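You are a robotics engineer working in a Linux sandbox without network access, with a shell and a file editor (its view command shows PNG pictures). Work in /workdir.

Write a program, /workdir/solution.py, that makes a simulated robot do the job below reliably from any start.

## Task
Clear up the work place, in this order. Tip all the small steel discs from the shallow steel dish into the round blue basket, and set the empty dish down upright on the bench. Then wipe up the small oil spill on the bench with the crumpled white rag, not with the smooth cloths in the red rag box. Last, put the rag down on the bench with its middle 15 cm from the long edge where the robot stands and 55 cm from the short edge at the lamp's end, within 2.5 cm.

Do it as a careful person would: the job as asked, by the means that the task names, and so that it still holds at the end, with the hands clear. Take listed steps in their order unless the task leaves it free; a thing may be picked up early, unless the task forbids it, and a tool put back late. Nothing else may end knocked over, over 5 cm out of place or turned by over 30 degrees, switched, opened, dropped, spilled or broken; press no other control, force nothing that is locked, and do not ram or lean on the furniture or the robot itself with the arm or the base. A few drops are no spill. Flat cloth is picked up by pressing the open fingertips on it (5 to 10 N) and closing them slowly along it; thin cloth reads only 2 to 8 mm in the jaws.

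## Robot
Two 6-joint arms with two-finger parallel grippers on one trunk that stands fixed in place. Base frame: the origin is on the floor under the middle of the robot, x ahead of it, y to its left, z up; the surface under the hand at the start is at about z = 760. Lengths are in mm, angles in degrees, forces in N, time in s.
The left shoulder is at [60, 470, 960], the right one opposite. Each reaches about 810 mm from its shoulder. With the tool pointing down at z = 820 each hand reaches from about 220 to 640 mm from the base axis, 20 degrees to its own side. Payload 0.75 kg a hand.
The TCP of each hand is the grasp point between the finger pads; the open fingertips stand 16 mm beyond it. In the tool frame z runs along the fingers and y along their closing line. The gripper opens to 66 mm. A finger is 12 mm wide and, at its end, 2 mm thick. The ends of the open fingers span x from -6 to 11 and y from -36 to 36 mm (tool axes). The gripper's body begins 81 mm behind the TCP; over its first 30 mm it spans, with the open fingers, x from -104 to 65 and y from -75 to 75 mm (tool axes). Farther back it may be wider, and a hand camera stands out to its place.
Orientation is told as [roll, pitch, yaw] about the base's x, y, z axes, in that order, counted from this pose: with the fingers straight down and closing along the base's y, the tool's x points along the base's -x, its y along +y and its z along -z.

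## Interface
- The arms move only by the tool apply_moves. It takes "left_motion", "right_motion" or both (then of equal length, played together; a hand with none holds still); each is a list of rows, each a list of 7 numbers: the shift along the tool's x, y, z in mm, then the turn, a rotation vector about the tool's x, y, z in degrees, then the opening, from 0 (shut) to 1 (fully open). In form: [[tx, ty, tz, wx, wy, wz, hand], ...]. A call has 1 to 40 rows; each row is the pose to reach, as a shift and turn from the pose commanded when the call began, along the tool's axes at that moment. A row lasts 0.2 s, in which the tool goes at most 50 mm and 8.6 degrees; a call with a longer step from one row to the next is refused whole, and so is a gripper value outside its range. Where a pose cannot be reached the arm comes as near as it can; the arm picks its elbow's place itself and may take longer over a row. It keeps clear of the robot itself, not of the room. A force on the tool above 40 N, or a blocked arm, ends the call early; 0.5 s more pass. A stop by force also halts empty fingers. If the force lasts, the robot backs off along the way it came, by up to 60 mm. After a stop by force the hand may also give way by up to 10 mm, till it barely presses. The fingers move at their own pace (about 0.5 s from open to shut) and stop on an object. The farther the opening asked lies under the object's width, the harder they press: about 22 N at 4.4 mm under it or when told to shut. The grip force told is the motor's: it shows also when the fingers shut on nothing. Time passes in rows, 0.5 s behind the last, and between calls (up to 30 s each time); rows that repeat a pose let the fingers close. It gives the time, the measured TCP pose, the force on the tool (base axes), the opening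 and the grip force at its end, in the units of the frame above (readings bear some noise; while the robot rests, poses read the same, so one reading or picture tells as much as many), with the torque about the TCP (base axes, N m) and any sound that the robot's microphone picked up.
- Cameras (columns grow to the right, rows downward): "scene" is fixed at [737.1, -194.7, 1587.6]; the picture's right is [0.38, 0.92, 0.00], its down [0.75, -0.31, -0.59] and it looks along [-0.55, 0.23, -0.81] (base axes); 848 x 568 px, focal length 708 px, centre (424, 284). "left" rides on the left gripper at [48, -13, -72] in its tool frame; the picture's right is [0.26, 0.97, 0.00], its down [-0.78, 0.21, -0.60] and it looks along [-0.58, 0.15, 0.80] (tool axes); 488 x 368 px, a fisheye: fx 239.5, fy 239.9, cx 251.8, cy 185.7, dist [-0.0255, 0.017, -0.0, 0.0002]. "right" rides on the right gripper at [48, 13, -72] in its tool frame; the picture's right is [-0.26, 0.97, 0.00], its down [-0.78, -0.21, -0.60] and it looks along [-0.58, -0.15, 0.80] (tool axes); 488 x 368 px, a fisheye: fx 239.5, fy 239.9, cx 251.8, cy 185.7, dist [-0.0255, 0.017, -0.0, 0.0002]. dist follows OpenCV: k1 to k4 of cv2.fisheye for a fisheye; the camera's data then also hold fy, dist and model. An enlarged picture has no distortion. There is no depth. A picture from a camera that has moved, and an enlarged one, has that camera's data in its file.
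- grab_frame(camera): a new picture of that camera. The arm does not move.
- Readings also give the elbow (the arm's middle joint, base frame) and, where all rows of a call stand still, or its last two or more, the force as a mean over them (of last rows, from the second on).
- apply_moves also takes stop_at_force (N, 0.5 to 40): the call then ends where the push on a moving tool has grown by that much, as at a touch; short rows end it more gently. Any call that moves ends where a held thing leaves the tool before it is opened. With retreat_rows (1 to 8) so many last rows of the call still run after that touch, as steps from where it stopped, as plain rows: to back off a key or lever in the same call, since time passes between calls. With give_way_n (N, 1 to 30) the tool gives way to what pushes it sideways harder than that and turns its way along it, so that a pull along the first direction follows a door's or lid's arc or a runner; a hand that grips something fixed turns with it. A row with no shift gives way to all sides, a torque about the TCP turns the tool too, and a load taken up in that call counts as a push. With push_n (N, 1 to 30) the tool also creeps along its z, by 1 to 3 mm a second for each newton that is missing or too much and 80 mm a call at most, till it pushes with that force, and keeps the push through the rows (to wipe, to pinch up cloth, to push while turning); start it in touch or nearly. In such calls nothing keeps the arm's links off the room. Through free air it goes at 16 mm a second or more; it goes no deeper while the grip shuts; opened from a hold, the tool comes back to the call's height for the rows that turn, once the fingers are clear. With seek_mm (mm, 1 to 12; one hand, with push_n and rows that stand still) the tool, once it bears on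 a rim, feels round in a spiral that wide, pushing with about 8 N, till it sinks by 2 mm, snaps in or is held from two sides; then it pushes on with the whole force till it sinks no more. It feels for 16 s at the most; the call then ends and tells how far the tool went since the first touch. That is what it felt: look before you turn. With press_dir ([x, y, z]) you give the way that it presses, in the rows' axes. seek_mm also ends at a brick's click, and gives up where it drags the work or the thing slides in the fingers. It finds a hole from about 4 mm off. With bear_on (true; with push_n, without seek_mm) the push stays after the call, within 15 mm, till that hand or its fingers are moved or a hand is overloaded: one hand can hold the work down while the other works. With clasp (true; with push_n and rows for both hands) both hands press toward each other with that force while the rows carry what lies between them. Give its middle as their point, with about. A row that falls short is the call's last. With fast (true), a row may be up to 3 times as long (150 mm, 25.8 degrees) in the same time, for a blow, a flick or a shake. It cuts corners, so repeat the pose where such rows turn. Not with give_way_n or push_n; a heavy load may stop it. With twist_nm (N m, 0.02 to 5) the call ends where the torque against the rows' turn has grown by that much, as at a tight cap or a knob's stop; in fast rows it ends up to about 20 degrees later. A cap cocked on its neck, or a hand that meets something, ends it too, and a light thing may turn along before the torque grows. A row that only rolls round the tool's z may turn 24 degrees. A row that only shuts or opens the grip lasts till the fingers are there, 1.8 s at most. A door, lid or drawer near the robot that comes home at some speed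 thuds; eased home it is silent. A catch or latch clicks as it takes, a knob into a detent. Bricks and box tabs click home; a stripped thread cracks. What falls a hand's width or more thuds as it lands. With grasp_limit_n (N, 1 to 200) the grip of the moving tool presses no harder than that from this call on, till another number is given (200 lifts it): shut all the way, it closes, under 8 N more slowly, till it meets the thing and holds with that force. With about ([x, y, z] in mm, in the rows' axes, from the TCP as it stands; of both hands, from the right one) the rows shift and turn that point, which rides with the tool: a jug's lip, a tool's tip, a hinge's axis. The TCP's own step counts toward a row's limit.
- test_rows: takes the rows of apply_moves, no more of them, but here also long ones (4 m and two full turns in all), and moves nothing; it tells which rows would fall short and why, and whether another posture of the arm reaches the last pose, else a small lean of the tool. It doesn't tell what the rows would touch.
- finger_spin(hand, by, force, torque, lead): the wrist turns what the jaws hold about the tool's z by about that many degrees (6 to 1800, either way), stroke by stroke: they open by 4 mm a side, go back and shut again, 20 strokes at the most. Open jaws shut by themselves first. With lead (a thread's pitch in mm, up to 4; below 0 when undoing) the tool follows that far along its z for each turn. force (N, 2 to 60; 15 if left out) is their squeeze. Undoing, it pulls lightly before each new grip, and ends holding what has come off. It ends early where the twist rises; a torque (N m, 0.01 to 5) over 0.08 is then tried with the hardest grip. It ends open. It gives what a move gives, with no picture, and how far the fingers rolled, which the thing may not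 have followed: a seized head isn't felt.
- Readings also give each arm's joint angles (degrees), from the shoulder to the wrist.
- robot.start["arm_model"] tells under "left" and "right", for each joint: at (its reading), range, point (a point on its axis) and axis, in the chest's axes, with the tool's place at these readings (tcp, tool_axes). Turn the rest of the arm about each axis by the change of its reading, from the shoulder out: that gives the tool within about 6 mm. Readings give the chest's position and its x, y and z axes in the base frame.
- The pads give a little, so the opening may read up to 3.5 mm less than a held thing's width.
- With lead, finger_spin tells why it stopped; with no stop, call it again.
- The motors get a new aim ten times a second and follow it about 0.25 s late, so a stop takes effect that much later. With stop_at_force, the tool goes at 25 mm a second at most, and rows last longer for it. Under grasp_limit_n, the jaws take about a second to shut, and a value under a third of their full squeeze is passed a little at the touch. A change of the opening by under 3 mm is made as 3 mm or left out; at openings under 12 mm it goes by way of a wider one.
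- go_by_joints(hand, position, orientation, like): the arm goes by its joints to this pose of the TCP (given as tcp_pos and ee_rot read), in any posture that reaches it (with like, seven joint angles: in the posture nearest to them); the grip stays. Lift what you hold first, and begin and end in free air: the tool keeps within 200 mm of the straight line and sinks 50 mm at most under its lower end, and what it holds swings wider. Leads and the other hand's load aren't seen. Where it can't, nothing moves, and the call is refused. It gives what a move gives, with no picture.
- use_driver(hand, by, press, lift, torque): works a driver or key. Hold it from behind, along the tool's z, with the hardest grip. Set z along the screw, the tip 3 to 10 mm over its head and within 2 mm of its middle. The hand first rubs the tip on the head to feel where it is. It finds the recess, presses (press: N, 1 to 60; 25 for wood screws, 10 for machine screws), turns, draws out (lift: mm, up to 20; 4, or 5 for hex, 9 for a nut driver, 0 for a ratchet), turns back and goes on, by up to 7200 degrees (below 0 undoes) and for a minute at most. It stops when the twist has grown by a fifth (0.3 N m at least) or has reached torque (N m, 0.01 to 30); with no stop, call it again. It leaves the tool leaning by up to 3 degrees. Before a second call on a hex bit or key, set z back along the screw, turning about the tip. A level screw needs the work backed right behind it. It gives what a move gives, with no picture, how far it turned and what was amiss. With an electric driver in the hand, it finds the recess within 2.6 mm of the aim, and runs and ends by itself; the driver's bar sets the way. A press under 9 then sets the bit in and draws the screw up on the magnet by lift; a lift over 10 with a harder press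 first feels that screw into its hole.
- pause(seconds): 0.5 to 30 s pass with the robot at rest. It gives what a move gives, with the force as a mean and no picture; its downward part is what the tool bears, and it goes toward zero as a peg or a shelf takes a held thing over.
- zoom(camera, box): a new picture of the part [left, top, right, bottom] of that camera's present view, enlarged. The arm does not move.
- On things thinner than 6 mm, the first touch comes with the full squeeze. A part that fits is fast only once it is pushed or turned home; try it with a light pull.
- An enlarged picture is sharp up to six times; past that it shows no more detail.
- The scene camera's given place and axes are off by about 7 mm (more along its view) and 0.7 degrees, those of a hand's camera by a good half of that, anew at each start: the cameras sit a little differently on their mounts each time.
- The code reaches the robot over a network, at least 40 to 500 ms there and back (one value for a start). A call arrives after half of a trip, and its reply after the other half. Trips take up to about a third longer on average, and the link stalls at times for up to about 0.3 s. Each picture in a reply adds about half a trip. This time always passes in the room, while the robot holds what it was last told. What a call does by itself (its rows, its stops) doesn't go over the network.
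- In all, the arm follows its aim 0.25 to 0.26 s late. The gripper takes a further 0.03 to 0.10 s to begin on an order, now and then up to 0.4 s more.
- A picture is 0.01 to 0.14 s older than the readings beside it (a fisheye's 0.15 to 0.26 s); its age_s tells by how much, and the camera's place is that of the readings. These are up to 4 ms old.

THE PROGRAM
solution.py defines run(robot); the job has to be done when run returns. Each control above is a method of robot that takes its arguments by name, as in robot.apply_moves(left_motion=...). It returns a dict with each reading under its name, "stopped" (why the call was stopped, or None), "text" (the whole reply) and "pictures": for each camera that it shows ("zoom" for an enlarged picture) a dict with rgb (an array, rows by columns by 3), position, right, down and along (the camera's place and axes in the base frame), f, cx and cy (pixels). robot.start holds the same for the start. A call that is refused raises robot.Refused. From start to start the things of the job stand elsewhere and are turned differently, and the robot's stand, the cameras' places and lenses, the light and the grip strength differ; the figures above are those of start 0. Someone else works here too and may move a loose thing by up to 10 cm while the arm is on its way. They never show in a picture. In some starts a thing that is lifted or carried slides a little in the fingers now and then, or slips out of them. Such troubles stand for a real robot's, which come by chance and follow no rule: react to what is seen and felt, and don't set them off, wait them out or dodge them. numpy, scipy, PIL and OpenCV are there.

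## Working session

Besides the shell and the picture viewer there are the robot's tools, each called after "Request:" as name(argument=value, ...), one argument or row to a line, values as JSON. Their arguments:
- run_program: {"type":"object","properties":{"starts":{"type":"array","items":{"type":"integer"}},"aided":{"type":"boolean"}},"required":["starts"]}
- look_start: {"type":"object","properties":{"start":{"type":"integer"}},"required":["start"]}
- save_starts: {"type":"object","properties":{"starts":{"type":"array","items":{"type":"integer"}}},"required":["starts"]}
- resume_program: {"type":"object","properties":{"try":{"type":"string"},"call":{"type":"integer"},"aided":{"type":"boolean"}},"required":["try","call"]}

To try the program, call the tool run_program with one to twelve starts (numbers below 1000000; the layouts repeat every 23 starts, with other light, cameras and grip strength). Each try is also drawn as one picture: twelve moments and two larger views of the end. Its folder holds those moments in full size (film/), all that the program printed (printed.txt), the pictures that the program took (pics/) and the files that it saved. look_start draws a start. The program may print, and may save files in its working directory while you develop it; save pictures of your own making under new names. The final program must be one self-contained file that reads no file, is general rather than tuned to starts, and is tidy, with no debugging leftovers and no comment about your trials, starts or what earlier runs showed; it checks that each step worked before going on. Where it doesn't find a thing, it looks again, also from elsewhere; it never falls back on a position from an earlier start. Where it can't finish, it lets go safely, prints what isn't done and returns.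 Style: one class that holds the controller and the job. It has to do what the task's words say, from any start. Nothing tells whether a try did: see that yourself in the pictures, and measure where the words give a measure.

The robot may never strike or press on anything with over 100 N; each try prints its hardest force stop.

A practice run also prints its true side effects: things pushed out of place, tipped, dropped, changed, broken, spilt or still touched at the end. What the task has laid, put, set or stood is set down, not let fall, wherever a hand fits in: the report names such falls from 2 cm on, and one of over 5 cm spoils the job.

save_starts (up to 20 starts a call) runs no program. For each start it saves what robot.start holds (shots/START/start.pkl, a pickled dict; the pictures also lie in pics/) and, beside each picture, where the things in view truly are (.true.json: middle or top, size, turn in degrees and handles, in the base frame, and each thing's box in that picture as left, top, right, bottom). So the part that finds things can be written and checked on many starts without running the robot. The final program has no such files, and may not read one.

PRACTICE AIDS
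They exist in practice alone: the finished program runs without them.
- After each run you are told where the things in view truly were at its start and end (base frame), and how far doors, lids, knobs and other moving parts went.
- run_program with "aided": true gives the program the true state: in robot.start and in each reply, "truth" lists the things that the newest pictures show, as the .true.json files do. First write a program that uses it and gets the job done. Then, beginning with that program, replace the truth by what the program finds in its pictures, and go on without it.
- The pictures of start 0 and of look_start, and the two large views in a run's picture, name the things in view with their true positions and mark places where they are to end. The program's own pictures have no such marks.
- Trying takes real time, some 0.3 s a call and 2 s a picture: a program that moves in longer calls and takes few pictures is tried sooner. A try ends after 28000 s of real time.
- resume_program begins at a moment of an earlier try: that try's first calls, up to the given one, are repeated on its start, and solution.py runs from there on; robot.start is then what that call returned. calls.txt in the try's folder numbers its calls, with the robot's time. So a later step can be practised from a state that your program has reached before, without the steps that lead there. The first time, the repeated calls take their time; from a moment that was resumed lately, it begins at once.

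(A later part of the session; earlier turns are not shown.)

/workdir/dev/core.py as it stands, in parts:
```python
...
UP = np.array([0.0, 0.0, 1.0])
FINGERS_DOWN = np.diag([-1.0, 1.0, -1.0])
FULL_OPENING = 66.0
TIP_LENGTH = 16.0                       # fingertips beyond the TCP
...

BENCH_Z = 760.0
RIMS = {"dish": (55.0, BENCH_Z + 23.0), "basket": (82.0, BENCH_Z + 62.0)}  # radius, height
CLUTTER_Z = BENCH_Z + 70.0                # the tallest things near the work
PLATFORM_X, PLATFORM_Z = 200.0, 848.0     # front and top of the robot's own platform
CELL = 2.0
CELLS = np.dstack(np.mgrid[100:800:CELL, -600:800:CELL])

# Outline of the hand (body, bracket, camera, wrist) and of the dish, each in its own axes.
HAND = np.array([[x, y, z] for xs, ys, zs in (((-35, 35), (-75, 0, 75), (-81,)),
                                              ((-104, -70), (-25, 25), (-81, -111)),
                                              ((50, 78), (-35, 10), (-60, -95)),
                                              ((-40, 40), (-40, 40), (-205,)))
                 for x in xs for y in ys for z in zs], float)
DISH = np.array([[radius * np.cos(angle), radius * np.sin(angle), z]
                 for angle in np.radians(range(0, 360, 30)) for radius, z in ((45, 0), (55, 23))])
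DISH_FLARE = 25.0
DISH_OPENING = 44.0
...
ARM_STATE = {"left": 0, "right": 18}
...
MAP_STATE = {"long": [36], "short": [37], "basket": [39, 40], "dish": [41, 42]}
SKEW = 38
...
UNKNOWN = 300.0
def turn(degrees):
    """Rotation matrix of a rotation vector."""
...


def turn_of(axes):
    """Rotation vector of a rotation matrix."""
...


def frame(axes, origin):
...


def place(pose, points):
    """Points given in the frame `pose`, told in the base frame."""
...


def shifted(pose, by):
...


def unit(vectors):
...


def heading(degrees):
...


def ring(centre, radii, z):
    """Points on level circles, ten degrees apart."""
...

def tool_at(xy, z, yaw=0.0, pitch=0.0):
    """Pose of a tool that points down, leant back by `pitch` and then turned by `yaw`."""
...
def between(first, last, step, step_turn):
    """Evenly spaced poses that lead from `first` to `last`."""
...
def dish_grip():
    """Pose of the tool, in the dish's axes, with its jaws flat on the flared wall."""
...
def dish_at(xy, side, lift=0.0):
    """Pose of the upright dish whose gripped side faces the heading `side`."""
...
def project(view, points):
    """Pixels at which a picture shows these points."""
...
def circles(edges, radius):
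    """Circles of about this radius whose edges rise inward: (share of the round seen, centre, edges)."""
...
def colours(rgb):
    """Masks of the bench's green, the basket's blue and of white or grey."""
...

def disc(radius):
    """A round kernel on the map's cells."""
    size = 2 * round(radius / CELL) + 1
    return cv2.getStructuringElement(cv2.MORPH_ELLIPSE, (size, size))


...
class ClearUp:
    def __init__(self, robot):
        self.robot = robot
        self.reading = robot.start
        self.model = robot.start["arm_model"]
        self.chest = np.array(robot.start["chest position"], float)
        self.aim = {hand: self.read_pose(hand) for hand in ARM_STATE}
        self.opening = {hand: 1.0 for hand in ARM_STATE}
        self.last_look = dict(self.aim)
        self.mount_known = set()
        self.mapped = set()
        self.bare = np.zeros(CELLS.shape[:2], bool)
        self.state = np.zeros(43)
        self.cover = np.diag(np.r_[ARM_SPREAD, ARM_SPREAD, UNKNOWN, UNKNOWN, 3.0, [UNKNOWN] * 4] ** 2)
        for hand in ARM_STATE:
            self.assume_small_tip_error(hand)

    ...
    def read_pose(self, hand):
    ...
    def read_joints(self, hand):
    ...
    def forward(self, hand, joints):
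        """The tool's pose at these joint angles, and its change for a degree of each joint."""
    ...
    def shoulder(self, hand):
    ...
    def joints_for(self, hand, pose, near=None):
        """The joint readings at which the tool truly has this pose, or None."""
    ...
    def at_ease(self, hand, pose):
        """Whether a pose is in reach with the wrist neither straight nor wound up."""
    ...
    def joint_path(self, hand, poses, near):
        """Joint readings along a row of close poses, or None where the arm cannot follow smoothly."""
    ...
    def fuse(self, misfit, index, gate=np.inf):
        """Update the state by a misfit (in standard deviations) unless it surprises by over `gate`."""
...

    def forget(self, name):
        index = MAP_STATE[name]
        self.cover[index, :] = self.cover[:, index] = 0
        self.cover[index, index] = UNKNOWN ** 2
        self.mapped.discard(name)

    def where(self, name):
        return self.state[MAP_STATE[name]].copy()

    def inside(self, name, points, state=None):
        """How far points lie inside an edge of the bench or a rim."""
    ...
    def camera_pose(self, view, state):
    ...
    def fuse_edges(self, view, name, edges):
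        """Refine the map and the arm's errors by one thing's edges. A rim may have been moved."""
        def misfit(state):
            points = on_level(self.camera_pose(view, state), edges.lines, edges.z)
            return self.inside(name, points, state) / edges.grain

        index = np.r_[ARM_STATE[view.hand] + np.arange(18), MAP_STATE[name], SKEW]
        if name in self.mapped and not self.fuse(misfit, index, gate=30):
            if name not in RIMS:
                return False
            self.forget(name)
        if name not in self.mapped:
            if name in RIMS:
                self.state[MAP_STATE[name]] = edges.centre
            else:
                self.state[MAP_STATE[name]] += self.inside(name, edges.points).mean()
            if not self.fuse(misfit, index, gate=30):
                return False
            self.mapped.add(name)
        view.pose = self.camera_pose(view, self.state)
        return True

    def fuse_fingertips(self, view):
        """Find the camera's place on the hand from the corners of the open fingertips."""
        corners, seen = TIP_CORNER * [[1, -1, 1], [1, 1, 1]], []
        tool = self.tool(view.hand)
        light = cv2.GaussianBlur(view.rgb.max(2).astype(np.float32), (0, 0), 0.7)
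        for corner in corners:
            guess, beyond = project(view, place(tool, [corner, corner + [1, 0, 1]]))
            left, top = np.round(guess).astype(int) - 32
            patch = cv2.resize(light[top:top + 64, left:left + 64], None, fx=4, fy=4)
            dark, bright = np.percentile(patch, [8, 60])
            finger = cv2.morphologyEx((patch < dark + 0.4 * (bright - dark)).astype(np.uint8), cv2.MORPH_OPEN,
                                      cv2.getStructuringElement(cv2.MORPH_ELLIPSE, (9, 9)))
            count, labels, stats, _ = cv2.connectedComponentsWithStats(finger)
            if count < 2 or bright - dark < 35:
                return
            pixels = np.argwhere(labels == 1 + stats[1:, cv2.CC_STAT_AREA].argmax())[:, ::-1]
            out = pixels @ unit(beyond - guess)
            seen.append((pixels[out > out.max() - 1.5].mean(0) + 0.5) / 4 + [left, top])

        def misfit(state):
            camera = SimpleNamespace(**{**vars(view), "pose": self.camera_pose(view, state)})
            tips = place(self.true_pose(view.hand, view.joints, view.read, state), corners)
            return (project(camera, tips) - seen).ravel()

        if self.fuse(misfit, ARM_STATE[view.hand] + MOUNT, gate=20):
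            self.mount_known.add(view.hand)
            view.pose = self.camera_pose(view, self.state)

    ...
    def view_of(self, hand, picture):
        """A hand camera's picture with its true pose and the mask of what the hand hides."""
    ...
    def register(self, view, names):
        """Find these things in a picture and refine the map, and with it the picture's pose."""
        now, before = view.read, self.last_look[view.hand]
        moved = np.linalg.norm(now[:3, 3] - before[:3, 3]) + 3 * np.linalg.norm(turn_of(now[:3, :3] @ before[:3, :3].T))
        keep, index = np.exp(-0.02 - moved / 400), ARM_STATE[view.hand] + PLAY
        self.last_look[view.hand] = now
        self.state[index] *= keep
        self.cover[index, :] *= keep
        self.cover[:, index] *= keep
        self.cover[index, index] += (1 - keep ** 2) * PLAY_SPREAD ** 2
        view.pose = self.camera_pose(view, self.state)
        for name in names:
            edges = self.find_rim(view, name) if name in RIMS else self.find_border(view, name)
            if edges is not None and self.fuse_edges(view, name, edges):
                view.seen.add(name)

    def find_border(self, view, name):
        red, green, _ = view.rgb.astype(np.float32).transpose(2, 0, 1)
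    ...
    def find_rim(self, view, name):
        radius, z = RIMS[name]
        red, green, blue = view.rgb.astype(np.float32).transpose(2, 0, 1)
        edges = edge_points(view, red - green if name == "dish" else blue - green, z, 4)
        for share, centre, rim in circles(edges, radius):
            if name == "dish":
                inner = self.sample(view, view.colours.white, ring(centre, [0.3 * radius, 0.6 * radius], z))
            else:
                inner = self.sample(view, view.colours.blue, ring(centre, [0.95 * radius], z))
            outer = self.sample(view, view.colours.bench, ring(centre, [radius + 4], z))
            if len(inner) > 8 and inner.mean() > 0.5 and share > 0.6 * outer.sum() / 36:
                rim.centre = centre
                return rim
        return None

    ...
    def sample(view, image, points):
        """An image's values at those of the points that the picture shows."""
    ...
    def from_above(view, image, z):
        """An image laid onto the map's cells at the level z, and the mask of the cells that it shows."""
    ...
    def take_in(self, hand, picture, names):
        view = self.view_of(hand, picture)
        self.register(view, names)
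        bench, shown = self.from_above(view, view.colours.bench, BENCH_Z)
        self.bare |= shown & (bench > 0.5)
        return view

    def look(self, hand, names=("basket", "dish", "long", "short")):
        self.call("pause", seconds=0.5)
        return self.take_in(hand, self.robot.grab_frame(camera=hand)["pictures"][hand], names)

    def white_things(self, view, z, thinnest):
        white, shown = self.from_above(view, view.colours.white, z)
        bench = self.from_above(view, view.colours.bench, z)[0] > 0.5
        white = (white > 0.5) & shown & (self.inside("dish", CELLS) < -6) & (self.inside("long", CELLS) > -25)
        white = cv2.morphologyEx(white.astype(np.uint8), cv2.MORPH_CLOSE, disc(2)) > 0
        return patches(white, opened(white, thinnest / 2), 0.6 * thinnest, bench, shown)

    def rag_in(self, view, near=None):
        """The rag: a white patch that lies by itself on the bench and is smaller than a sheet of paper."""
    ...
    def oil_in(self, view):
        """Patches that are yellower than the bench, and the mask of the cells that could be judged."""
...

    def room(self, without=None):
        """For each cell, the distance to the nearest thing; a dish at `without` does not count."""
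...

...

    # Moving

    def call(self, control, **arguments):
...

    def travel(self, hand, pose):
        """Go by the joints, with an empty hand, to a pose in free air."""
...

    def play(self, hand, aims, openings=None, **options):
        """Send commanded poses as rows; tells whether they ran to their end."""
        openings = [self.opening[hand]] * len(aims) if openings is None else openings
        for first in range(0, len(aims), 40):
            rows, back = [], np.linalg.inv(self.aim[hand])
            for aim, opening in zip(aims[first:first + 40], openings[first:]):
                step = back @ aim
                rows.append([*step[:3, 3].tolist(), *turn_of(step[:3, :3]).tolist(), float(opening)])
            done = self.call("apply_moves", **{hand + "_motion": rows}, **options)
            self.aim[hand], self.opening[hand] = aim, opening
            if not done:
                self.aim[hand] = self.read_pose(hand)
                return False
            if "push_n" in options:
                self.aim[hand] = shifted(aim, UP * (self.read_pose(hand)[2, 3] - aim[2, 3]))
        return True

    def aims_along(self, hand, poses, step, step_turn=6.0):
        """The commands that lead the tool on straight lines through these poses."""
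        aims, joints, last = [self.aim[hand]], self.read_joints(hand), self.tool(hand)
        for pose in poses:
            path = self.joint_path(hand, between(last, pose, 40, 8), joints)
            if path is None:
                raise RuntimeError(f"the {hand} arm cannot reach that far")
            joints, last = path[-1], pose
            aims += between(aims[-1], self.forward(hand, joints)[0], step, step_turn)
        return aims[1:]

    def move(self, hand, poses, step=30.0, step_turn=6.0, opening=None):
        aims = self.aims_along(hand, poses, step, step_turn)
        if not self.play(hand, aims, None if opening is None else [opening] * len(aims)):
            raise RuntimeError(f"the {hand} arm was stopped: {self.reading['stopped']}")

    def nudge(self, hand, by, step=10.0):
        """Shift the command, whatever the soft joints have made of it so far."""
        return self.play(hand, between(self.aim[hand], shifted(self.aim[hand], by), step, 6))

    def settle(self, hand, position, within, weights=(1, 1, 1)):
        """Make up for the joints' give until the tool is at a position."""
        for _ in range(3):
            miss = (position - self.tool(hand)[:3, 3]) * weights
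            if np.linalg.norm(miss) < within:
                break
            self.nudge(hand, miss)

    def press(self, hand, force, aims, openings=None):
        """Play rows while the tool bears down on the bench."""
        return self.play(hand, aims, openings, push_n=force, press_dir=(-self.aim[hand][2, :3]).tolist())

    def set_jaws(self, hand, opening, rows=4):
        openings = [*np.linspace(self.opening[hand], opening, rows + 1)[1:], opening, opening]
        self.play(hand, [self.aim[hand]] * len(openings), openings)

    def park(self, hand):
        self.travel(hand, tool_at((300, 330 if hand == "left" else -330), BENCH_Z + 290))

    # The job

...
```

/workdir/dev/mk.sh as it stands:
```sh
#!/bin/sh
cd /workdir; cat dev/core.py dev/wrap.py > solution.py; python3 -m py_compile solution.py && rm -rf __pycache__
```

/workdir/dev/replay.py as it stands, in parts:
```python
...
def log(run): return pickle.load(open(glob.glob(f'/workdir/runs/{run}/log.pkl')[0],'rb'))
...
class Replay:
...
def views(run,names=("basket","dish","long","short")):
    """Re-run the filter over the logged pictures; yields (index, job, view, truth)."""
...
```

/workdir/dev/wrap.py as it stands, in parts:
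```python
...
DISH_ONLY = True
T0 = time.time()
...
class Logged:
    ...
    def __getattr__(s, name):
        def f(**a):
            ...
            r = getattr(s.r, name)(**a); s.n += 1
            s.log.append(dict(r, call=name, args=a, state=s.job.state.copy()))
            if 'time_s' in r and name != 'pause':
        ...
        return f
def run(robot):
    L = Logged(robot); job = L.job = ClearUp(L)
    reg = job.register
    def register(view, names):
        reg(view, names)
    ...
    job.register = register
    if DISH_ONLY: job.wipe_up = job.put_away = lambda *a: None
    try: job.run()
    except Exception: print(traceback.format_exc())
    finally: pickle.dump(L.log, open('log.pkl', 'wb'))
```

```bash
cd /workdir/dev; cp core.py core_v1.py; python3 - <<'E'
s=open('core.py').read()

def swap(a,b,new):
    global s
    i=s.index(a); k=s.index(b,i) if b else len(s)
    s=s[:i]+new+s[k:]

swap("BENCH_Z = 760.0","CELL = 2.0",'''BENCH_Z = 760.0
RIMS = {"dish": (55.0, BENCH_Z + 23.0), "basket": (82.0, BENCH_Z + 62.0)}  # radius, height
FLAT_Z, CLUTTER_Z = BENCH_Z + 20.0, BENCH_Z + 70.0   # tops of cloth and paper, and of the other things
PLATFORM_X, PLATFORM_Z = 200.0, 848.0     # front and top of the robot's own platform
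GOAL = (145.0, 545.0)                     # the rag's place, counted from where the bench's green ends
''')
swap("DISH = np.array","DISH_FLARE",'''FINGERS = np.array([[x, y, z] for xs, ys, z in (((-18, 33), (-68, 68), -42), ((0,), (-50, 50), -12))
                    for x in xs for y in ys], float)
DISH = np.array([[radius * np.cos(angle), radius * np.sin(angle), z]
                 for angle in np.radians(range(0, 360, 30)) for radius, z in ((45, 0), (55, 23))])
''')
s=s.replace("# Outline of the hand (body, bracket, camera, wrist) and of the dish, each in its own axes.","# Outlines of the hand (body, bracket, camera, wrist), its open fingers and the dish, in their own axes.")
s=s.replace("        self.bare = np.zeros(CELLS.shape[:2], bool)\n","""        self.tops = np.full(CELLS.shape[:2], CLUTTER_Z)
        self.holding = {hand: None for hand in ARM_STATE}
        self.trail = []
        self.spill = self.rag = None
        self.passes = 0
        self.rag_laid = False
""")
swap("    def forget(","    def where(",'''    def relocate(self, name, position):
        """Start a thing's place in the map afresh."""
        index = MAP_STATE[name]
        self.cover[index, :] = self.cover[:, index] = 0
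        self.cover[index, index] = UNKNOWN ** 2
        self.state[index] = position

''')
swap("        if name in self.mapped and not self.fuse(misfit, index, gate=30):","    def fuse_fingertips",'''        fused = name in self.mapped and self.fuse(misfit, index, gate=30)
        if not fused and (name in RIMS or name not in self.mapped):
            self.relocate(name, edges.centre if name in RIMS else
                          self.where(name) + self.inside(name, edges.points).mean())
            fused = self.fuse(misfit, index, gate=30)
        view.pose = self.camera_pose(view, self.state)
        return fused

''')
s=s.replace("                view.seen.add(name)\n","                view.seen.add(name)\n                self.mapped.add(name)\n")
s=s.replace('''        for share, centre, rim in circles(edges, radius):
            if name == "dish":''','''        for share, centre, rim in circles(edges, radius):
            if np.median(rim.grain) > 3.5 or (name in self.mapped and np.linalg.norm(centre - self.where(name)) > 200):
                continue
            if name == "dish":''')
swap('        bench, shown = self.from_above(view, view.colours.bench, BENCH_Z)\n        self.bare','    def look(','''        for colour, top in ((view.colours.bench, BENCH_Z), (view.colours.white, FLAT_Z)):
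            share, shown = self.from_above(view, colour, BENCH_Z)
            self.tops[shown & (share > 0.5) & (self.tops > top)] = top
        return view

''')
swap("    def look(","    def white_things",'''    def look(self, hand, names=("basket", "dish", "long", "short"), at_rest=False):
        if not at_rest:
            self.call("pause", seconds=0.5)
        return self.take_in(hand, self.robot.grab_frame(camera=hand)["pictures"][hand], names)

    def close_view(self, hand, xy):
        """An enlarged picture of the bench round a place."""
        view = self.look(hand, ("basket", "long"))
        pixels = project(view, ring(xy, [75], BENCH_Z))
        box = np.r_[pixels.min(0), pixels.max(0)].clip(0, np.tile(view.rgb.shape[1::-1], 2))
        return self.view_of(hand, self.robot.zoom(camera=hand, box=box.astype(int).tolist())["pictures"]["zoom"])

    def discs_in_dish(self, view):
        """Whether the small dark holes of discs show on the dish's floor."""
        holes = cv2.morphologyEx(cv2.GaussianBlur(view.rgb.max(2), (0, 0), 0.8), cv2.MORPH_BLACKHAT, np.ones((9, 9)))
        holes, shown = self.from_above(view, holes, BENCH_Z + 6)
        return bool(np.any(holes[shown & (self.inside("dish", CELLS) > 18)] > 28))

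    def stray_discs(self, view):
        """The places of discs that lie on what has been bare bench."""
        return [patch.centre for patch in self.white_things(view, BENCH_Z + 2, 12)
                if 180 < patch.area < 900 and patch.on_bench > 0.7 and patch.cut < 0.1
                and self.inside("basket", patch.centre) < 12 and self.inside("long", patch.centre) > 0
                and np.linalg.norm(patch.centre - view.pose[:2, 3]) < 280 and self.tops[cell_of(patch.centre)] == BENCH_Z]

''')
s=s.replace('''def disc(radius):''','''def cell_of(points):
    """Row and column of the map's cell at each point."""
    cells = ((np.asarray(points)[..., :2] - CELLS[0, 0]) / CELL).astype(int)
    return tuple(cells.clip(0, np.array(CELLS.shape[:2]) - 1).T)


def disc(radius):''')
swap("    def room(","    # Moving",'''    def room(self, level):
        """For each cell, the distance to the nearest thing that rises above a level; the dish does not count."""
        free = cv2.morphologyEx((self.tops <= level).astype(np.uint8), cv2.MORPH_CLOSE, disc(4)) > 0
        free |= self.inside("dish", CELLS) > -10
        free &= (self.inside("basket", CELLS) < -2) & (CELLS[..., 0] > PLATFORM_X)
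        return cv2.distanceTransform(free.astype(np.uint8), cv2.DIST_L2, 5) * CELL

    @staticmethod
    def clearance(room, points):
        """How far points stay from the things on the bench and from the robot's platform."""
        above = points[:, 2] - np.where(points[:, 0] < PLATFORM_X + 10, PLATFORM_Z, CLUTTER_Z)
        aside = room[cell_of(points)]
        return np.where(aside > 0, np.maximum(aside, above), above).min()

    def goal(self):
        inward = np.array([heading(self.state[SKEW] + angle)[:2] for angle in (0, -90)])
        return np.linalg.solve(inward, np.r_[self.where("long"), self.where("short")] + GOAL)

    def free_spot(self, near, radius, allowed=True):
        """The nearest place with bare bench all round it, or else the roomiest one near by."""
        room = np.minimum(self.room(BENCH_Z), self.inside("long", CELLS) + 5)
        cost = np.linalg.norm(CELLS - near, axis=2) + 8 * np.maximum(radius - room, 0) + np.where(allowed, 0, 1e3)
        return CELLS[np.unravel_index(cost.argmin(), cost.shape)]

''')
swap("    def travel(","    def play(",'''    def holds(self, hand):
        return self.opening[hand] == 0 and 0.8 < self.reading[hand + "_width"] < 30

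    def travel(self, hand, pose):
        """Go by the joints, with an empty hand, to a pose in free air; tells whether it is in reach."""
        joints = self.joints_for(hand, pose)
        if joints is None:
            return False
        self.rise(hand, 125)
        aim = self.forward(hand, joints)[0]
        angles = Rotation.from_matrix(aim[:3, :3] @ FINGERS_DOWN).as_euler("xyz", degrees=True)
        if not self.call("go_by_joints", hand=hand, position=aim[:3, 3].tolist(), orientation=angles.tolist(),
                         like=np.insert(joints, 2, 0).tolist()):
            self.aim[hand] = self.read_pose(hand)
            raise RuntimeError(f"the {hand} arm was stopped on its way")
        self.aim[hand] = aim
        return True

''')
swap("    def play(","    def aims_along",'''    def play(self, hand, aims, openings=None, **options):
        """Send commanded poses as rows. With push_n, the rows go on at the height that the push has found."""
        openings = [self.opening[hand]] * len(aims) if openings is None else openings
        start = self.aim[hand]
        for first in range(0, len(aims), 40):
            rows = []
            for aim, opening in zip(aims[first:first + 40], openings[first:]):
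                step = np.linalg.inv(start) @ aim
                rows.append([*step[:3, 3].tolist(), *turn_of(step[:3, :3]).tolist(), float(opening)])
            done = self.call("apply_moves", **{hand + "_motion": rows}, **options)
            start, self.aim[hand], self.opening[hand] = aim, aim, opening
            if not done:
                self.aim[hand] = self.read_pose(hand)
                raise RuntimeError(self.reading["stopped"])
            if "push_n" in options:
                self.aim[hand] = shifted(aim, UP * (self.read_pose(hand)[2, 3] - aim[2, 3]))

''')
swap("    def aims_along",None,'''    def aims_along(self, hand, poses, step, step_turn=6.0):
        """The commands that lead the tool on straight lines through these poses."""
        aims, joints, last = [self.aim[hand]], self.read_joints(hand), self.tool(hand)
        for pose in poses:
            path = self.joint_path(hand, between(last, pose, 40, 8), joints)
            if path is None:
                raise RuntimeError(f"the {hand} arm cannot reach that far")
            joints, last = path[-1], pose
            aims += between(aims[-1], self.forward(hand, joints)[0], step, step_turn)
        return aims[1:]

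    def move(self, hand, poses, step=30.0, step_turn=6.0, opening=None):
        aims = self.aims_along(hand, poses, step, step_turn)
        self.play(hand, aims, None if opening is None else [opening] * len(aims))

    def nudge(self, hand, by, step=10.0):
        """Shift the command, whatever the soft joints have made of it so far."""
        self.play(hand, between(self.aim[hand], shifted(self.aim[hand], by), step, 6))

    def rise(self, hand, height):
        """Go straight up, if the tool is lower than this over the bench."""
        short = BENCH_Z + height - self.aim[hand][2, 3]
        if short > 10:
            self.nudge(hand, UP * short, 25)

    def centre_over(self, hand, xy, within):
        """Make up for the joints' give until the tool is over a place."""
        for _ in range(3):
            miss = xy - self.tool(hand)[:2, 3]
            if np.linalg.norm(miss) < within:
                break
            self.nudge(hand, np.r_[miss, 0])

    def press(self, hand, force, aims=None, openings=None):
        """Bear down on the bench, standing still or along these commands."""
        aims = aims or [self.aim[hand]] * (6 if openings is None else len(openings))
        self.play(hand, aims, openings, push_n=force, press_dir=(-self.aim[hand][2, :3]).tolist())

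    def set_jaws(self, hand, opening, rows=3):
        openings = [*np.linspace(self.opening[hand], opening, rows + 1)[1:], opening]
        self.play(hand, [self.aim[hand]] * len(openings), openings)

    def park(self, hand):
        self.travel(hand, tool_at((300, 330 if hand == "left" else -330), BENCH_Z + 290))

    def reaching(self, hand, xy):
        """The easiest pose with the fingertips on a place and the hand clear of things, or None."""
        away, room = xy - self.shoulder(hand)[:2], self.room(FLAT_Z)
        poses = []
        for pitch in (0, -8, 10, -16, 20, -24):
            for swing in (0, -30, 30, -60, 60, -90, 90):
                axes = tool_at(xy, 0, np.degrees(np.arctan2(away[1], away[0])), pitch)[:3, :3] @ turn(UP * swing)
                pose = frame(axes, np.r_[xy, BENCH_Z] - TIP_LENGTH * axes[:, 2])
                lack = max(3 - self.clearance(room, place(pose, np.r_[HAND, FINGERS])), 0)
                poses.append((10 * lack + abs(pitch) + abs(swing) / 6, pose))
        for _, pose in sorted(poses, key=lambda option: option[0])[:20]:
            if all(self.at_ease(hand, shifted(pose, [*unit(away) * 20, up])) for up in (0, 120)):
                return pose
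        return None

    def hand_for(self, xy, hands=("left", "right")):
        """The first of these hands that reaches a place, and its pose there."""
        for hand in hands:
            pose = self.reaching(hand, xy)
            if pose is not None:
                return hand, pose
        raise RuntimeError("a thing lies out of reach")

    # Searching

    def look_down_on(self, hand, xy, height=220.0, swing=0.0):
        """Look at a place so that it shows just over the gap between the open fingers."""
        away, side = xy - self.shoulder(hand)[:2], -1 if hand == "left" else 1
        for pitch in (0, -10, -20, -30):
            pose = tool_at((0, 0), BENCH_Z + height, np.degrees(np.arctan2(away[1], away[0])) + swing, pitch)
            camera, line = place(pose, [48, 13 * side, -72]), pose[:3, :3] @ [-0.3, -0.1 * side, 1]
            foot = camera[:2] + line[:2] * (BENCH_Z - camera[2]) / line[2]
            if self.travel(hand, shifted(pose, [*(xy - foot), 0])):
                break
        return self.look(hand)

    def views_round(self, hand, xy, height=220.0):
        """Looks at a place: first from above, then from all round it."""
        yield self.look_down_on(hand, xy, height)
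        yield self.look_down_on(hand, xy, 270, 40)
        for angle in (0, 90, -90, 180):
            aside = xy + 110 * heading(angle)[:2]
            yield self.look_down_on(hand, aside.clip([PLATFORM_X + 60, -480], [600, 480]), 240)

    def find(self, name, height=220.0):
        """A picture from above that shows the dish or the basket."""
        for view in self.views_round("left", self.where(name), height):
            if name in view.seen:
                return view
        raise RuntimeError(f"the {name} was not found")

    def find_rag(self, hand):
        """The rag, seen whole, near the place where it was last."""
        for view in self.views_round(hand, self.rag):
            rag = self.rag_in(view, self.rag)
            if rag is not None and (rag.cut > 0.1 or np.linalg.norm(rag.centre - self.rag) > 50):
                rag = self.rag_in(self.look_down_on(hand, rag.centre, 240), rag.centre)
            if rag is not None and rag.cut < 0.3:
                self.rag = rag.centre
                return rag
        raise RuntimeError("the rag was not found")

    def survey(self):
        """Map the bench's edges, the dish and the basket, and learn the left arm's errors on the way."""
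        self.park("right")
        edge = self.where("long")[0] if "long" in self.mapped else PLATFORM_X
        stations = ((150, 400, 270, 70, 0), (130, 380, 200, 10, 15), (140, 170, 190, -55, 10), (120, 170, 220, 0, 15),
                    (190, 440, 230, 100, 0), (90, 450, 200, 60, -10), (150, 20, 250, -45, 10), (230, 260, 250, 0, 20))
        for count, (x, y, height, yaw, pitch) in enumerate(stations, 1):
            self.travel("left", tool_at((edge + x, y), BENCH_Z + height, yaw, pitch))
            self.look("left")
            if count >= 4 and self.mapped == set(MAP_STATE):
                return
        raise RuntimeError("not found: " + ", ".join(sorted(set(MAP_STATE) - self.mapped)))

    # The dish and its discs

    def grip_side(self, xy, liked):
        """The heading of that side of a dish at xy where the hand has most room."""
        room, scores = self.room(FLAT_Z), {}
        for side in range(-30, 211, 15):
            pose = dish_at(xy, side) @ dish_grip()
            outline = np.r_[HAND, FINGERS - np.sign(FINGERS) * [0, (FULL_OPENING - DISH_OPENING) / 2, 0]]
            if all(self.at_ease("left", shifted(pose, UP * up)) for up in (0, 130)):
                scores[side] = min(self.clearance(room, place(pose, outline)), 25) - abs(side - liked) / 30
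        if not scores:
            raise RuntimeError("the dish is out of reach")
        return max(scores, key=scores.get)

    def grasp_dish(self):
        """Take the dish by its wall, after a last look from close by."""
        for _ in range(4):
            centre = self.where("dish")
            side = self.grip_side(centre, 150)
            hover = dish_at(centre, side) @ dish_grip() @ frame(np.eye(3), [0, 0, -45])
            self.travel("left", shifted(hover, UP * 80))
            self.move("left", [hover], step=15, opening=DISH_OPENING / FULL_OPENING)
            if "dish" not in self.look("left", ("basket", "dish", "long")).seen:
                self.find("dish")
            elif np.linalg.norm(self.where("dish") - centre) < 12:
                break
        else:
            raise RuntimeError("the dish was not found from close by")
        target = (dish_at(self.where("dish"), side) @ dish_grip())[:3, 3]
        self.nudge("left", target + 7 * UP - self.tool("left")[:3, 3], step=8)
        self.centre_over("left", target[:2], 6)
        self.press("left", 2)
        self.set_jaws("left", 0, 4)
        if not self.holds("left"):
            raise RuntimeError("the fingers missed the dish")
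        self.holding["left"] = "dish"
        return side

    def pour_poses(self, lip_side, toward):
        """Tool poses that tilt the dish over its lip at `lip_side`, as low over the basket as is safe."""
        poses, lip = [], RIMS["dish"][0] * heading(lip_side) + UP * (RIMS["dish"][1] - BENCH_Z)
        for tilt in range(32, 121, 4):
            axes = turn(np.cross(UP, heading(toward)) * tilt) @ turn(UP * (toward - lip_side))
            dish = frame(axes, np.r_[self.where("basket"), 0] - 22 * heading(toward) * min(tilt / 90, 1) - axes @ lip)
            tool = dish @ dish_grip()
            poses.append(shifted(tool, UP * max(CLUTTER_Z + 15 - place(tool, HAND)[:, 2].min(),
                                                RIMS["basket"][1] + 22 - place(dish, DISH)[:, 2].min())))
        return poses

    def plan_pour(self, start):
        for lip_side in (-135, -120, -105, -90):
            for toward in (40, 50, 60, 70, 80, 30):
                poses = self.pour_poses(lip_side, toward)
                way = between(start, shifted(poses[0], UP * 20), 40, 8) + poses
                if self.joint_path("left", way + [shifted(pose, UP * 30) for pose in poses[::-1]], None):
                    return poses
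        raise RuntimeError("the basket is out of reach")

    def watch_basket(self):
        """Set the right hand's camera where it sees the basket beside the pouring hand."""
        for x, y, yaw in ((-20, -290, 78), (30, -250, 95), (-70, -300, 60)):
            self.travel("right", tool_at(self.where("basket") + [x, y], BENCH_Z + 240, yaw))
            if "basket" in self.look("right", ("basket", "long")).seen:
                return
        raise RuntimeError("the basket was not found")

    def pour(self, side):
        """Lift the held dish, tip it over the basket, and bring it back the same way to just over the bench."""
        home, basket = self.where("dish"), self.where("basket")
        raised = dish_at(home, side, 105) @ dish_grip()
        poses = self.plan_pour(raised)
        self.move("left", [raised, shifted(poses[0], UP * 20), poses[3]], step=22, step_turn=7)
        self.trail += [home, (home + basket) / 2]
        self.look("right", ("basket",), at_rest=True)
        if np.linalg.norm(self.where("basket") - basket) > 12:
            raise RuntimeError("the basket was moved")
        self.move("left", poses[5:12:2] + poses[12:], step=20, step_turn=8.4)
        back = [shifted(pose, UP * 25) for pose in poses[-3::-2]]
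        self.move("left", back + [raised, dish_at(home, side, 14) @ dish_grip()], step=30, step_turn=8.4)

    def dish_spot(self):
        """A free place for the dish that is out of the rag's way."""
        return self.free_spot(self.goal() + [80, 165], 75, np.linalg.norm(CELLS - self.goal(), axis=2) > 170)

    def set_dish_down(self, spot):
        """Carry the held dish to a spot, low where the way is free, and let go of it on the bench."""
        dish = self.tool("left") @ np.linalg.inv(dish_grip())
        here, side = dish[:2, 3], np.degrees(np.arctan2(dish[1, 0], dish[0, 0]))
        end_side = self.grip_side(spot, (side + 90) % 360 - 90)
        free = self.room(BENCH_Z)[cell_of(np.linspace(here, spot, 20))].min() > RIMS["dish"][0]
        lift = 14 if free and dish[2, 3] < BENCH_Z + 40 else 105
        stages = [dish_at(here, side, lift), dish_at(spot, end_side, lift), dish_at(spot, end_side, 6)]
        self.move("left", [stage @ dish_grip() for stage in stages], step=30, step_turn=7)
        self.press("left", 2)
        if not self.holds("left"):
            raise RuntimeError("the dish has left the fingers")
        self.set_jaws("left", DISH_OPENING / FULL_OPENING)
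        self.holding["left"] = None
        self.relocate("dish", spot)
        away = shifted(self.aim["left"], -60 * self.aim["left"][:3, 2] + 10 * UP)
        self.play("left", between(self.aim["left"], away, 12, 6) + between(away, shifted(away, UP * 70), 25, 6))
        self.set_jaws("left", 1, 1)

    def empty_dish(self):
        """Pour until the dish stands empty and upright at its spot."""
        for _ in range(5):
            full = self.discs_in_dish(self.find("dish", 170))
            if not full and np.linalg.norm(self.where("dish") - self.dish_spot()) < 50:
                return
            if full:
                self.watch_basket()
            side = self.grasp_dish()
            if full:
                self.pour(side)
            self.set_dish_down(self.dish_spot())
        raise RuntimeError("discs stay in the dish")

    def gather_discs(self):
        """Look along the dish's way for discs that fell beside the basket, and put them in."""
        self.park("right")
        for xy in [*self.trail[::2], self.where("basket")]:
            print("strays", self.stray_discs(self.look_down_on("left", xy)))

    # The rag

    def find_spill(self):
        """Look over the right of the bench for the spill and the rag."""
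        edge = self.where("long")[0]
        stations = ((150, -100, 190, 45, 5), (130, -130, 190, 0, 18), (120, -30, 220, 20, 12), (140, -230, 230, 0, 12),
                    (200, -120, 250, 70, 10))
        for count, (x, y, height, yaw, pitch) in enumerate(stations, 1):
            self.travel("right", tool_at((edge + x, y), BENCH_Z + height, yaw, pitch))
            view = self.look("right", ("basket", "long"))
            rag = self.rag_in(view)
            spills = [patch for patch in self.oil_in(view)[0] if patch.area > 400 and patch.cut < 0.05
                      and np.linalg.norm(patch.centre - view.pose[:2, 3]) < 280]
            if spills:
                self.spill = max(spills, key=lambda patch: patch.area)
            if rag is not None:
                self.rag = rag.centre
            if count >= 2 and self.spill is not None and self.rag is not None:
                return
        raise RuntimeError("the spill was not found" if self.spill is None else "the rag was not found")

    def pinch_rag(self, hand):
        """Press the open fingertips on the rag's middle, close them slowly and lift."""
        for _ in range(3):
            pose = self.hand_for(self.rag, [hand])[1]
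            self.move(hand, [shifted(pose, UP * 54)], step=35)
            view = self.look(hand)
            if np.mean(np.r_[0, self.sample(view, view.colours.white, ring(self.rag, [8, 16], BENCH_Z + 8))]) > 0.7:
                break
            self.find_rag(hand)
        else:
            raise RuntimeError("the rag was not found from close by")
        self.move(hand, [shifted(pose, UP * 10)], step=10)
        self.press(hand, 6)
        self.press(hand, 7, openings=np.r_[np.linspace(1, 0, 13)[1:], 0, 0, 0])
        self.holding[hand], self.rag_laid = "rag", False
        self.nudge(hand, UP * 125, 20)
        if not self.holds(hand):
            raise RuntimeError("the fingers missed the rag")

    def lay_rag(self, hand, xy):
        """Lower the held rag onto a place and let go of it there."""
        pose = self.hand_for(xy, [hand])[1]
        self.rise(hand, 130)
        self.move(hand, [shifted(pose, UP * 114)], step=25)
        self.move(hand, [shifted(pose, UP * 8)], step=15)
        self.centre_over(hand, pose[:2, 3], 6)
        if not self.holds(hand):
            raise RuntimeError("the rag has left the fingers")
        self.set_jaws(hand, 1)
        self.holding[hand], self.rag, self.rag_laid = None, xy, True
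        self.rise(hand, 135)

    def wipe(self, oil, margin=12.0):
        """Rub the held rag to and fro over these points in close lanes."""
        pose = shifted(self.hand_for(oil.mean(0), ["right"])[1], UP * 3)
        across = unit(pose[:2, 1])
        along = np.array([across[1], -across[0]])
        depth, width = (oil - oil.mean(0)) @ along, (oil - oil.mean(0)) @ across
        corners = []
        for lane, level in enumerate(np.arange(depth.min() - margin / 2, depth.max() + margin, 6.0)):
            near = width[np.abs(depth - level) <= np.abs(depth - level).min() + margin]
            ends = [near.min() - margin, near.max() + margin][::1 if lane % 2 else -1]
            corners += [shifted(pose, [*(level * along + end * across), 0]) for end in ends]
        self.move("right", [shifted(corners[0], UP * 100), shifted(corners[0], UP * 6)], step=25)
        self.press("right", 6)
        lift = self.aim["right"][2, 3] - self.aims_along("right", corners[:1], 50)[-1][2, 3]
        self.press("right", 6, [shifted(aim, UP * lift) for aim in self.aims_along("right", corners, 14)])
        self.nudge("right", UP * 125, 25)
        if not self.holds("right"):
            raise RuntimeError("the rag has left the fingers")

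    def oil_left(self):
        """The points at and round the spill's place that still show oil."""
        for offset in ((25, -115), (-10, -130), (60, -100)):
            self.move("right", [tool_at(self.spill.centre + offset, BENCH_Z + 135)])
            found, shown = self.oil_in(self.close_view("right", self.spill.centre))
            if shown[cell_of(self.spill.points)].mean() > 0.95:
                return [patch.points for patch in found
                        if patch.cut < 0.1 and np.linalg.norm(patch.centre - self.spill.centre) < 70]
        raise RuntimeError("the wiped place could not be seen")

    def hand_over_spot(self):
        """A free place for the rag that both arms reach."""
        return self.free_spot([self.where("long")[0] + 85, 0], 75, self.inside("dish", CELLS) < -80)

    def wipe_up(self):
        """Wipe with the right hand until no oil shows, and leave the rag in the left hand's reach."""
        self.park("left")
        if self.spill is None or self.rag is None:
            self.find_spill()
        self.find_rag("right")
        self.pinch_rag("right")
        left = []
        while left or self.passes < 3:
            if self.passes == 9:
                raise RuntimeError("oil stays on the bench")
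            self.wipe(np.concatenate([self.spill.points, *left]))
            self.passes += 1
            left = self.oil_left() if self.passes >= 2 else []
        self.lay_rag("right", self.hand_over_spot())

    def put_rag_away(self):
        """Lay the rag on its place, anew if it is seen to lie off it."""
        for allowed in (12, 12, 14, 16, 20):
            hand = self.hand_for(self.rag)[0]
            self.park("right" if hand == "left" else "left")
            miss = self.find_rag(hand).centre - self.goal()
            if self.rag_laid and np.linalg.norm(miss) < allowed:
                return
            self.pinch_rag(hand)
            self.lay_rag(hand, self.goal() if hand == "left" else self.hand_over_spot())
        raise RuntimeError("the rag does not stay on its place")

    # The job

    def let_go(self, hand):
        """Set down what a hand still holds, note where it lost a thing, and lift the open hand clear."""
        thing, self.holding[hand] = self.holding[hand], None
        tool = self.tool(hand)
        if thing == "dish":
            here = place(tool, np.linalg.inv(dish_grip())[:3, 3])[:2]
            self.trail.append(here)
            if self.holds(hand):
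                self.set_dish_down(self.free_spot(self.where("dish"), 70))
            else:
                self.relocate("dish", here)
        if thing == "rag":
            self.rag = tool[:2, 3]
            if self.holds(hand):
                self.lay_rag(hand, self.free_spot(self.rag, 70))
        if self.opening[hand] < 1 and tool[2, 3] < BENCH_Z + 60 and not self.holds(hand):
            self.rise(hand, 80)
        if self.opening[hand] < 1:
            self.set_jaws(hand, 1)
        self.rise(hand, 135)

    def attempt(self, step, tries):
        """Run a step; after a mishap let go and begin it anew. Returns the last mishap, or None."""
        for _ in range(tries):
            try:
                return step()
            except (RuntimeError, self.robot.Refused) as error:
                mishap = str(error)
                print("MISHAP", step.__name__, mishap)
            for hand in ARM_STATE:
                try:
                    self.let_go(hand)
                except (RuntimeError, self.robot.Refused):
                    self.aim[hand] = self.read_pose(hand)
        return mishap

    def run(self):
        for hand in ARM_STATE:
            self.take_in(hand, self.robot.start["pictures"][hand], ("basket", "dish", "long"))
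        steps = ((self.survey, 2, "look over the bench"),
                 (self.empty_dish, 5, "empty the dish into the basket and set it down"),
                 (self.gather_discs, 4, "make sure that no disc lies beside the basket"),
                 (self.wipe_up, 6, "wipe up the oil"),
                 (self.put_rag_away, 5, "put the rag on its place"))
        for index, (step, tries, _) in enumerate(steps):
            mishap = self.attempt(step, tries)
            if mishap:
                print(f"Stopped, because {mishap}. Not done: " + "; ".join(what for *_, what in steps[index:]) + ".")
                break
        for hand in ARM_STATE:
            self.attempt(lambda: self.park(hand), 2)


def run(robot):
    ClearUp(robot).run()
''')
open('core.py','w').write(s)

w=open('wrap.py').read()
w=w.replace("def run(robot):\n","def run(robot):\n    import sys\n    real = sys.stdout; sys.stdout = open('log.txt', 'w')\n")
w=w.replace("    if DISH_ONLY: job.wipe_up = job.put_away = lambda *a: None\n","    if DISH_ONLY: job.wipe_up = job.put_rag_away = lambda *a: None\n")
w=w.replace("    finally: pickle.dump(L.log, open('log.pkl', 'wb'))","""    finally:
        pickle.dump(L.log, open('log.pkl', 'wb')); sys.stdout.close(); sys.stdout = real
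        print(''.join(l[:170].rstrip() + '\\n' for l in open('log.txt') if not l.startswith(('#', '   pic')))[-900:], f'real {time.time() - T0:.0f} s')""")
w=w.replace("s.log.append(dict(r, call=name, args=a, state=s.job.state.copy()))","s.log.append(dict(r, call=name, args=a, state=s.job.state.copy(), who=who))")
open('wrap.py','w').write(w)
E
./mk.sh; python3 -m pyflakes core.py 2>/dev/null; awk 'length>120{print FILENAME": "FNR": "length}' core.py
cat > t_in.py <<'E'
import sys
from replay import *
for run in sys.argv[1:]:
    out=[]
    for i,j,v,tr in views(run):
        if v.dist is None: continue
        if 'dish' in v.seen:
            holes = cv2.morphologyEx(cv2.GaussianBlur(v.rgb.max(2), (0, 0), 0.8), cv2.MORPH_BLACKHAT, np.ones((9, 9)))
            h,sh=j.from_above(v,holes,BENCH_Z+6); h=h[sh&(j.inside('dish',CELLS)>18)]
            out.append(f"{i}:{h.max() if len(h) else -1:.0f}")
        st=j.stray_discs(v)
        if st: out.append(f"STRAY{i}{np.round(st).tolist()}")
    print(run,*out)
E
python3 t_in.py $(cd ../runs; ls -d 010_* 009_*)
```

```text
core.py: 470: 121
core.py: 572: 122
009_start0 0:91 0:27 10:125 13:130 17:179
009_start12 0:31 0:23 7:107 10:137 13:133 17:188
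009_start19 0:64 0:26 7:107 10:158 13:135 17:201 20:186 23:180 26:181
010_start1 0:92 0:38 7:114 10:120 13:117 17:188
010_start10 0:36 0:20 7:113 10:109 13:110 17:147
010_start11 0:67 0:23 7:98 10:127 13:105 17:186
010_start13 0:86 0:34 10:124 13:124 17:178
010_start2 0:60 0:14 7:97 10:129 13:114 17:177
010_start3 0:76 0:44 7:95 10:116 13:111 17:159
010_start4 0:25 0:2 7:120 10:98 13:110 17:168
010_start5 0:38 0:10 7:134 10:109 13:106 17:190
010_start6 0:33 0:35 7:76 10:67 13:83 17:166
010_start7 0:31 0:31 7:103 10:113 13:97 17:173
010_start8 0:45 0:20 7:108 10:117 13:132 17:177
010_start9 0:20 0:29 7:71 10:64 13:79 17:166
```

```bash
cd /workdir/dev; python3 - <<'E'
from replay import *
L=log('010_start7')
for i,r in enumerate(L):
    if i>=19:
        print(i,r['call'],[ (t['centre'],t['tilt']) for t in r.get('truth',[]) if 'dish' in t['name']])
E
```

```text
19 apply_moves [([265.0, 200.0, 772.0], 0)]
20 apply_moves [([263.0, 206.0, 774.0], 4)]
21 apply_moves [([259.0, 210.0, 877.0], 3)]
22 pause [([258.0, 210.0, 878.0], 4)]
23 grab_frame [([258.0, 210.0, 878.0], 4)]
24 apply_moves [([403.0, 3.0, 868.0], 4)]
25 apply_moves [([413.0, 12.0, 882.0], 77)]
26 pause [([414.0, 11.0, 883.0], 77)]
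27 grab_frame [([414.0, 11.0, 883.0], 77)]
28 apply_moves [([437.0, 36.0, 917.0], 115)]
29 pause [([438.0, 36.0, 917.0], 115)]
30 grab_frame [([438.0, 36.0, 917.0], 115)]
31 apply_moves [([404.0, 3.0, 874.0], 4)]
32 apply_moves [([450.0, 152.0, 804.0], 54)]
```

```bash
cd /workdir/dev; cat > hold.py <<'E'
import sys,glob,os
from replay import *
for run in sorted(os.path.basename(p) for a in sys.argv[1:] for p in glob.glob(f'/workdir/runs/{a}*')):
    L=log(run); j=ClearUp(Replay(L)); out=[]; ref=None; t0=None
    for i,r in enumerate(L[1:],1):
        if r['call']!='apply_moves' or 'left_motion' not in r['args']: continue
        j.reading=r; j.state=r['state']
        d=[t for t in r.get('truth',[]) if 'dish' in t['name']]
        heard=r['text'].count('thud')
        if r['left_width']<10 and d:
            c=(np.linalg.inv(j.tool('left'))@np.r_[d[0]['centre'],1])[:3]
            if ref is None: ref=c; t0=r['time_s']; out.append(f"| z0={c[2]:.0f} w{r['left_width']}"); continue
            out.append(f"{r['time_s']-t0:.0f}s:{c[2]-ref[2]:+.0f}/{d[0]['tilt']}"+'T'*heard+('!' if r['stopped'] else ''))
        else: ref=None
    print(run[4:],*out)
E
./mk.sh
```

```text
(no output)
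```

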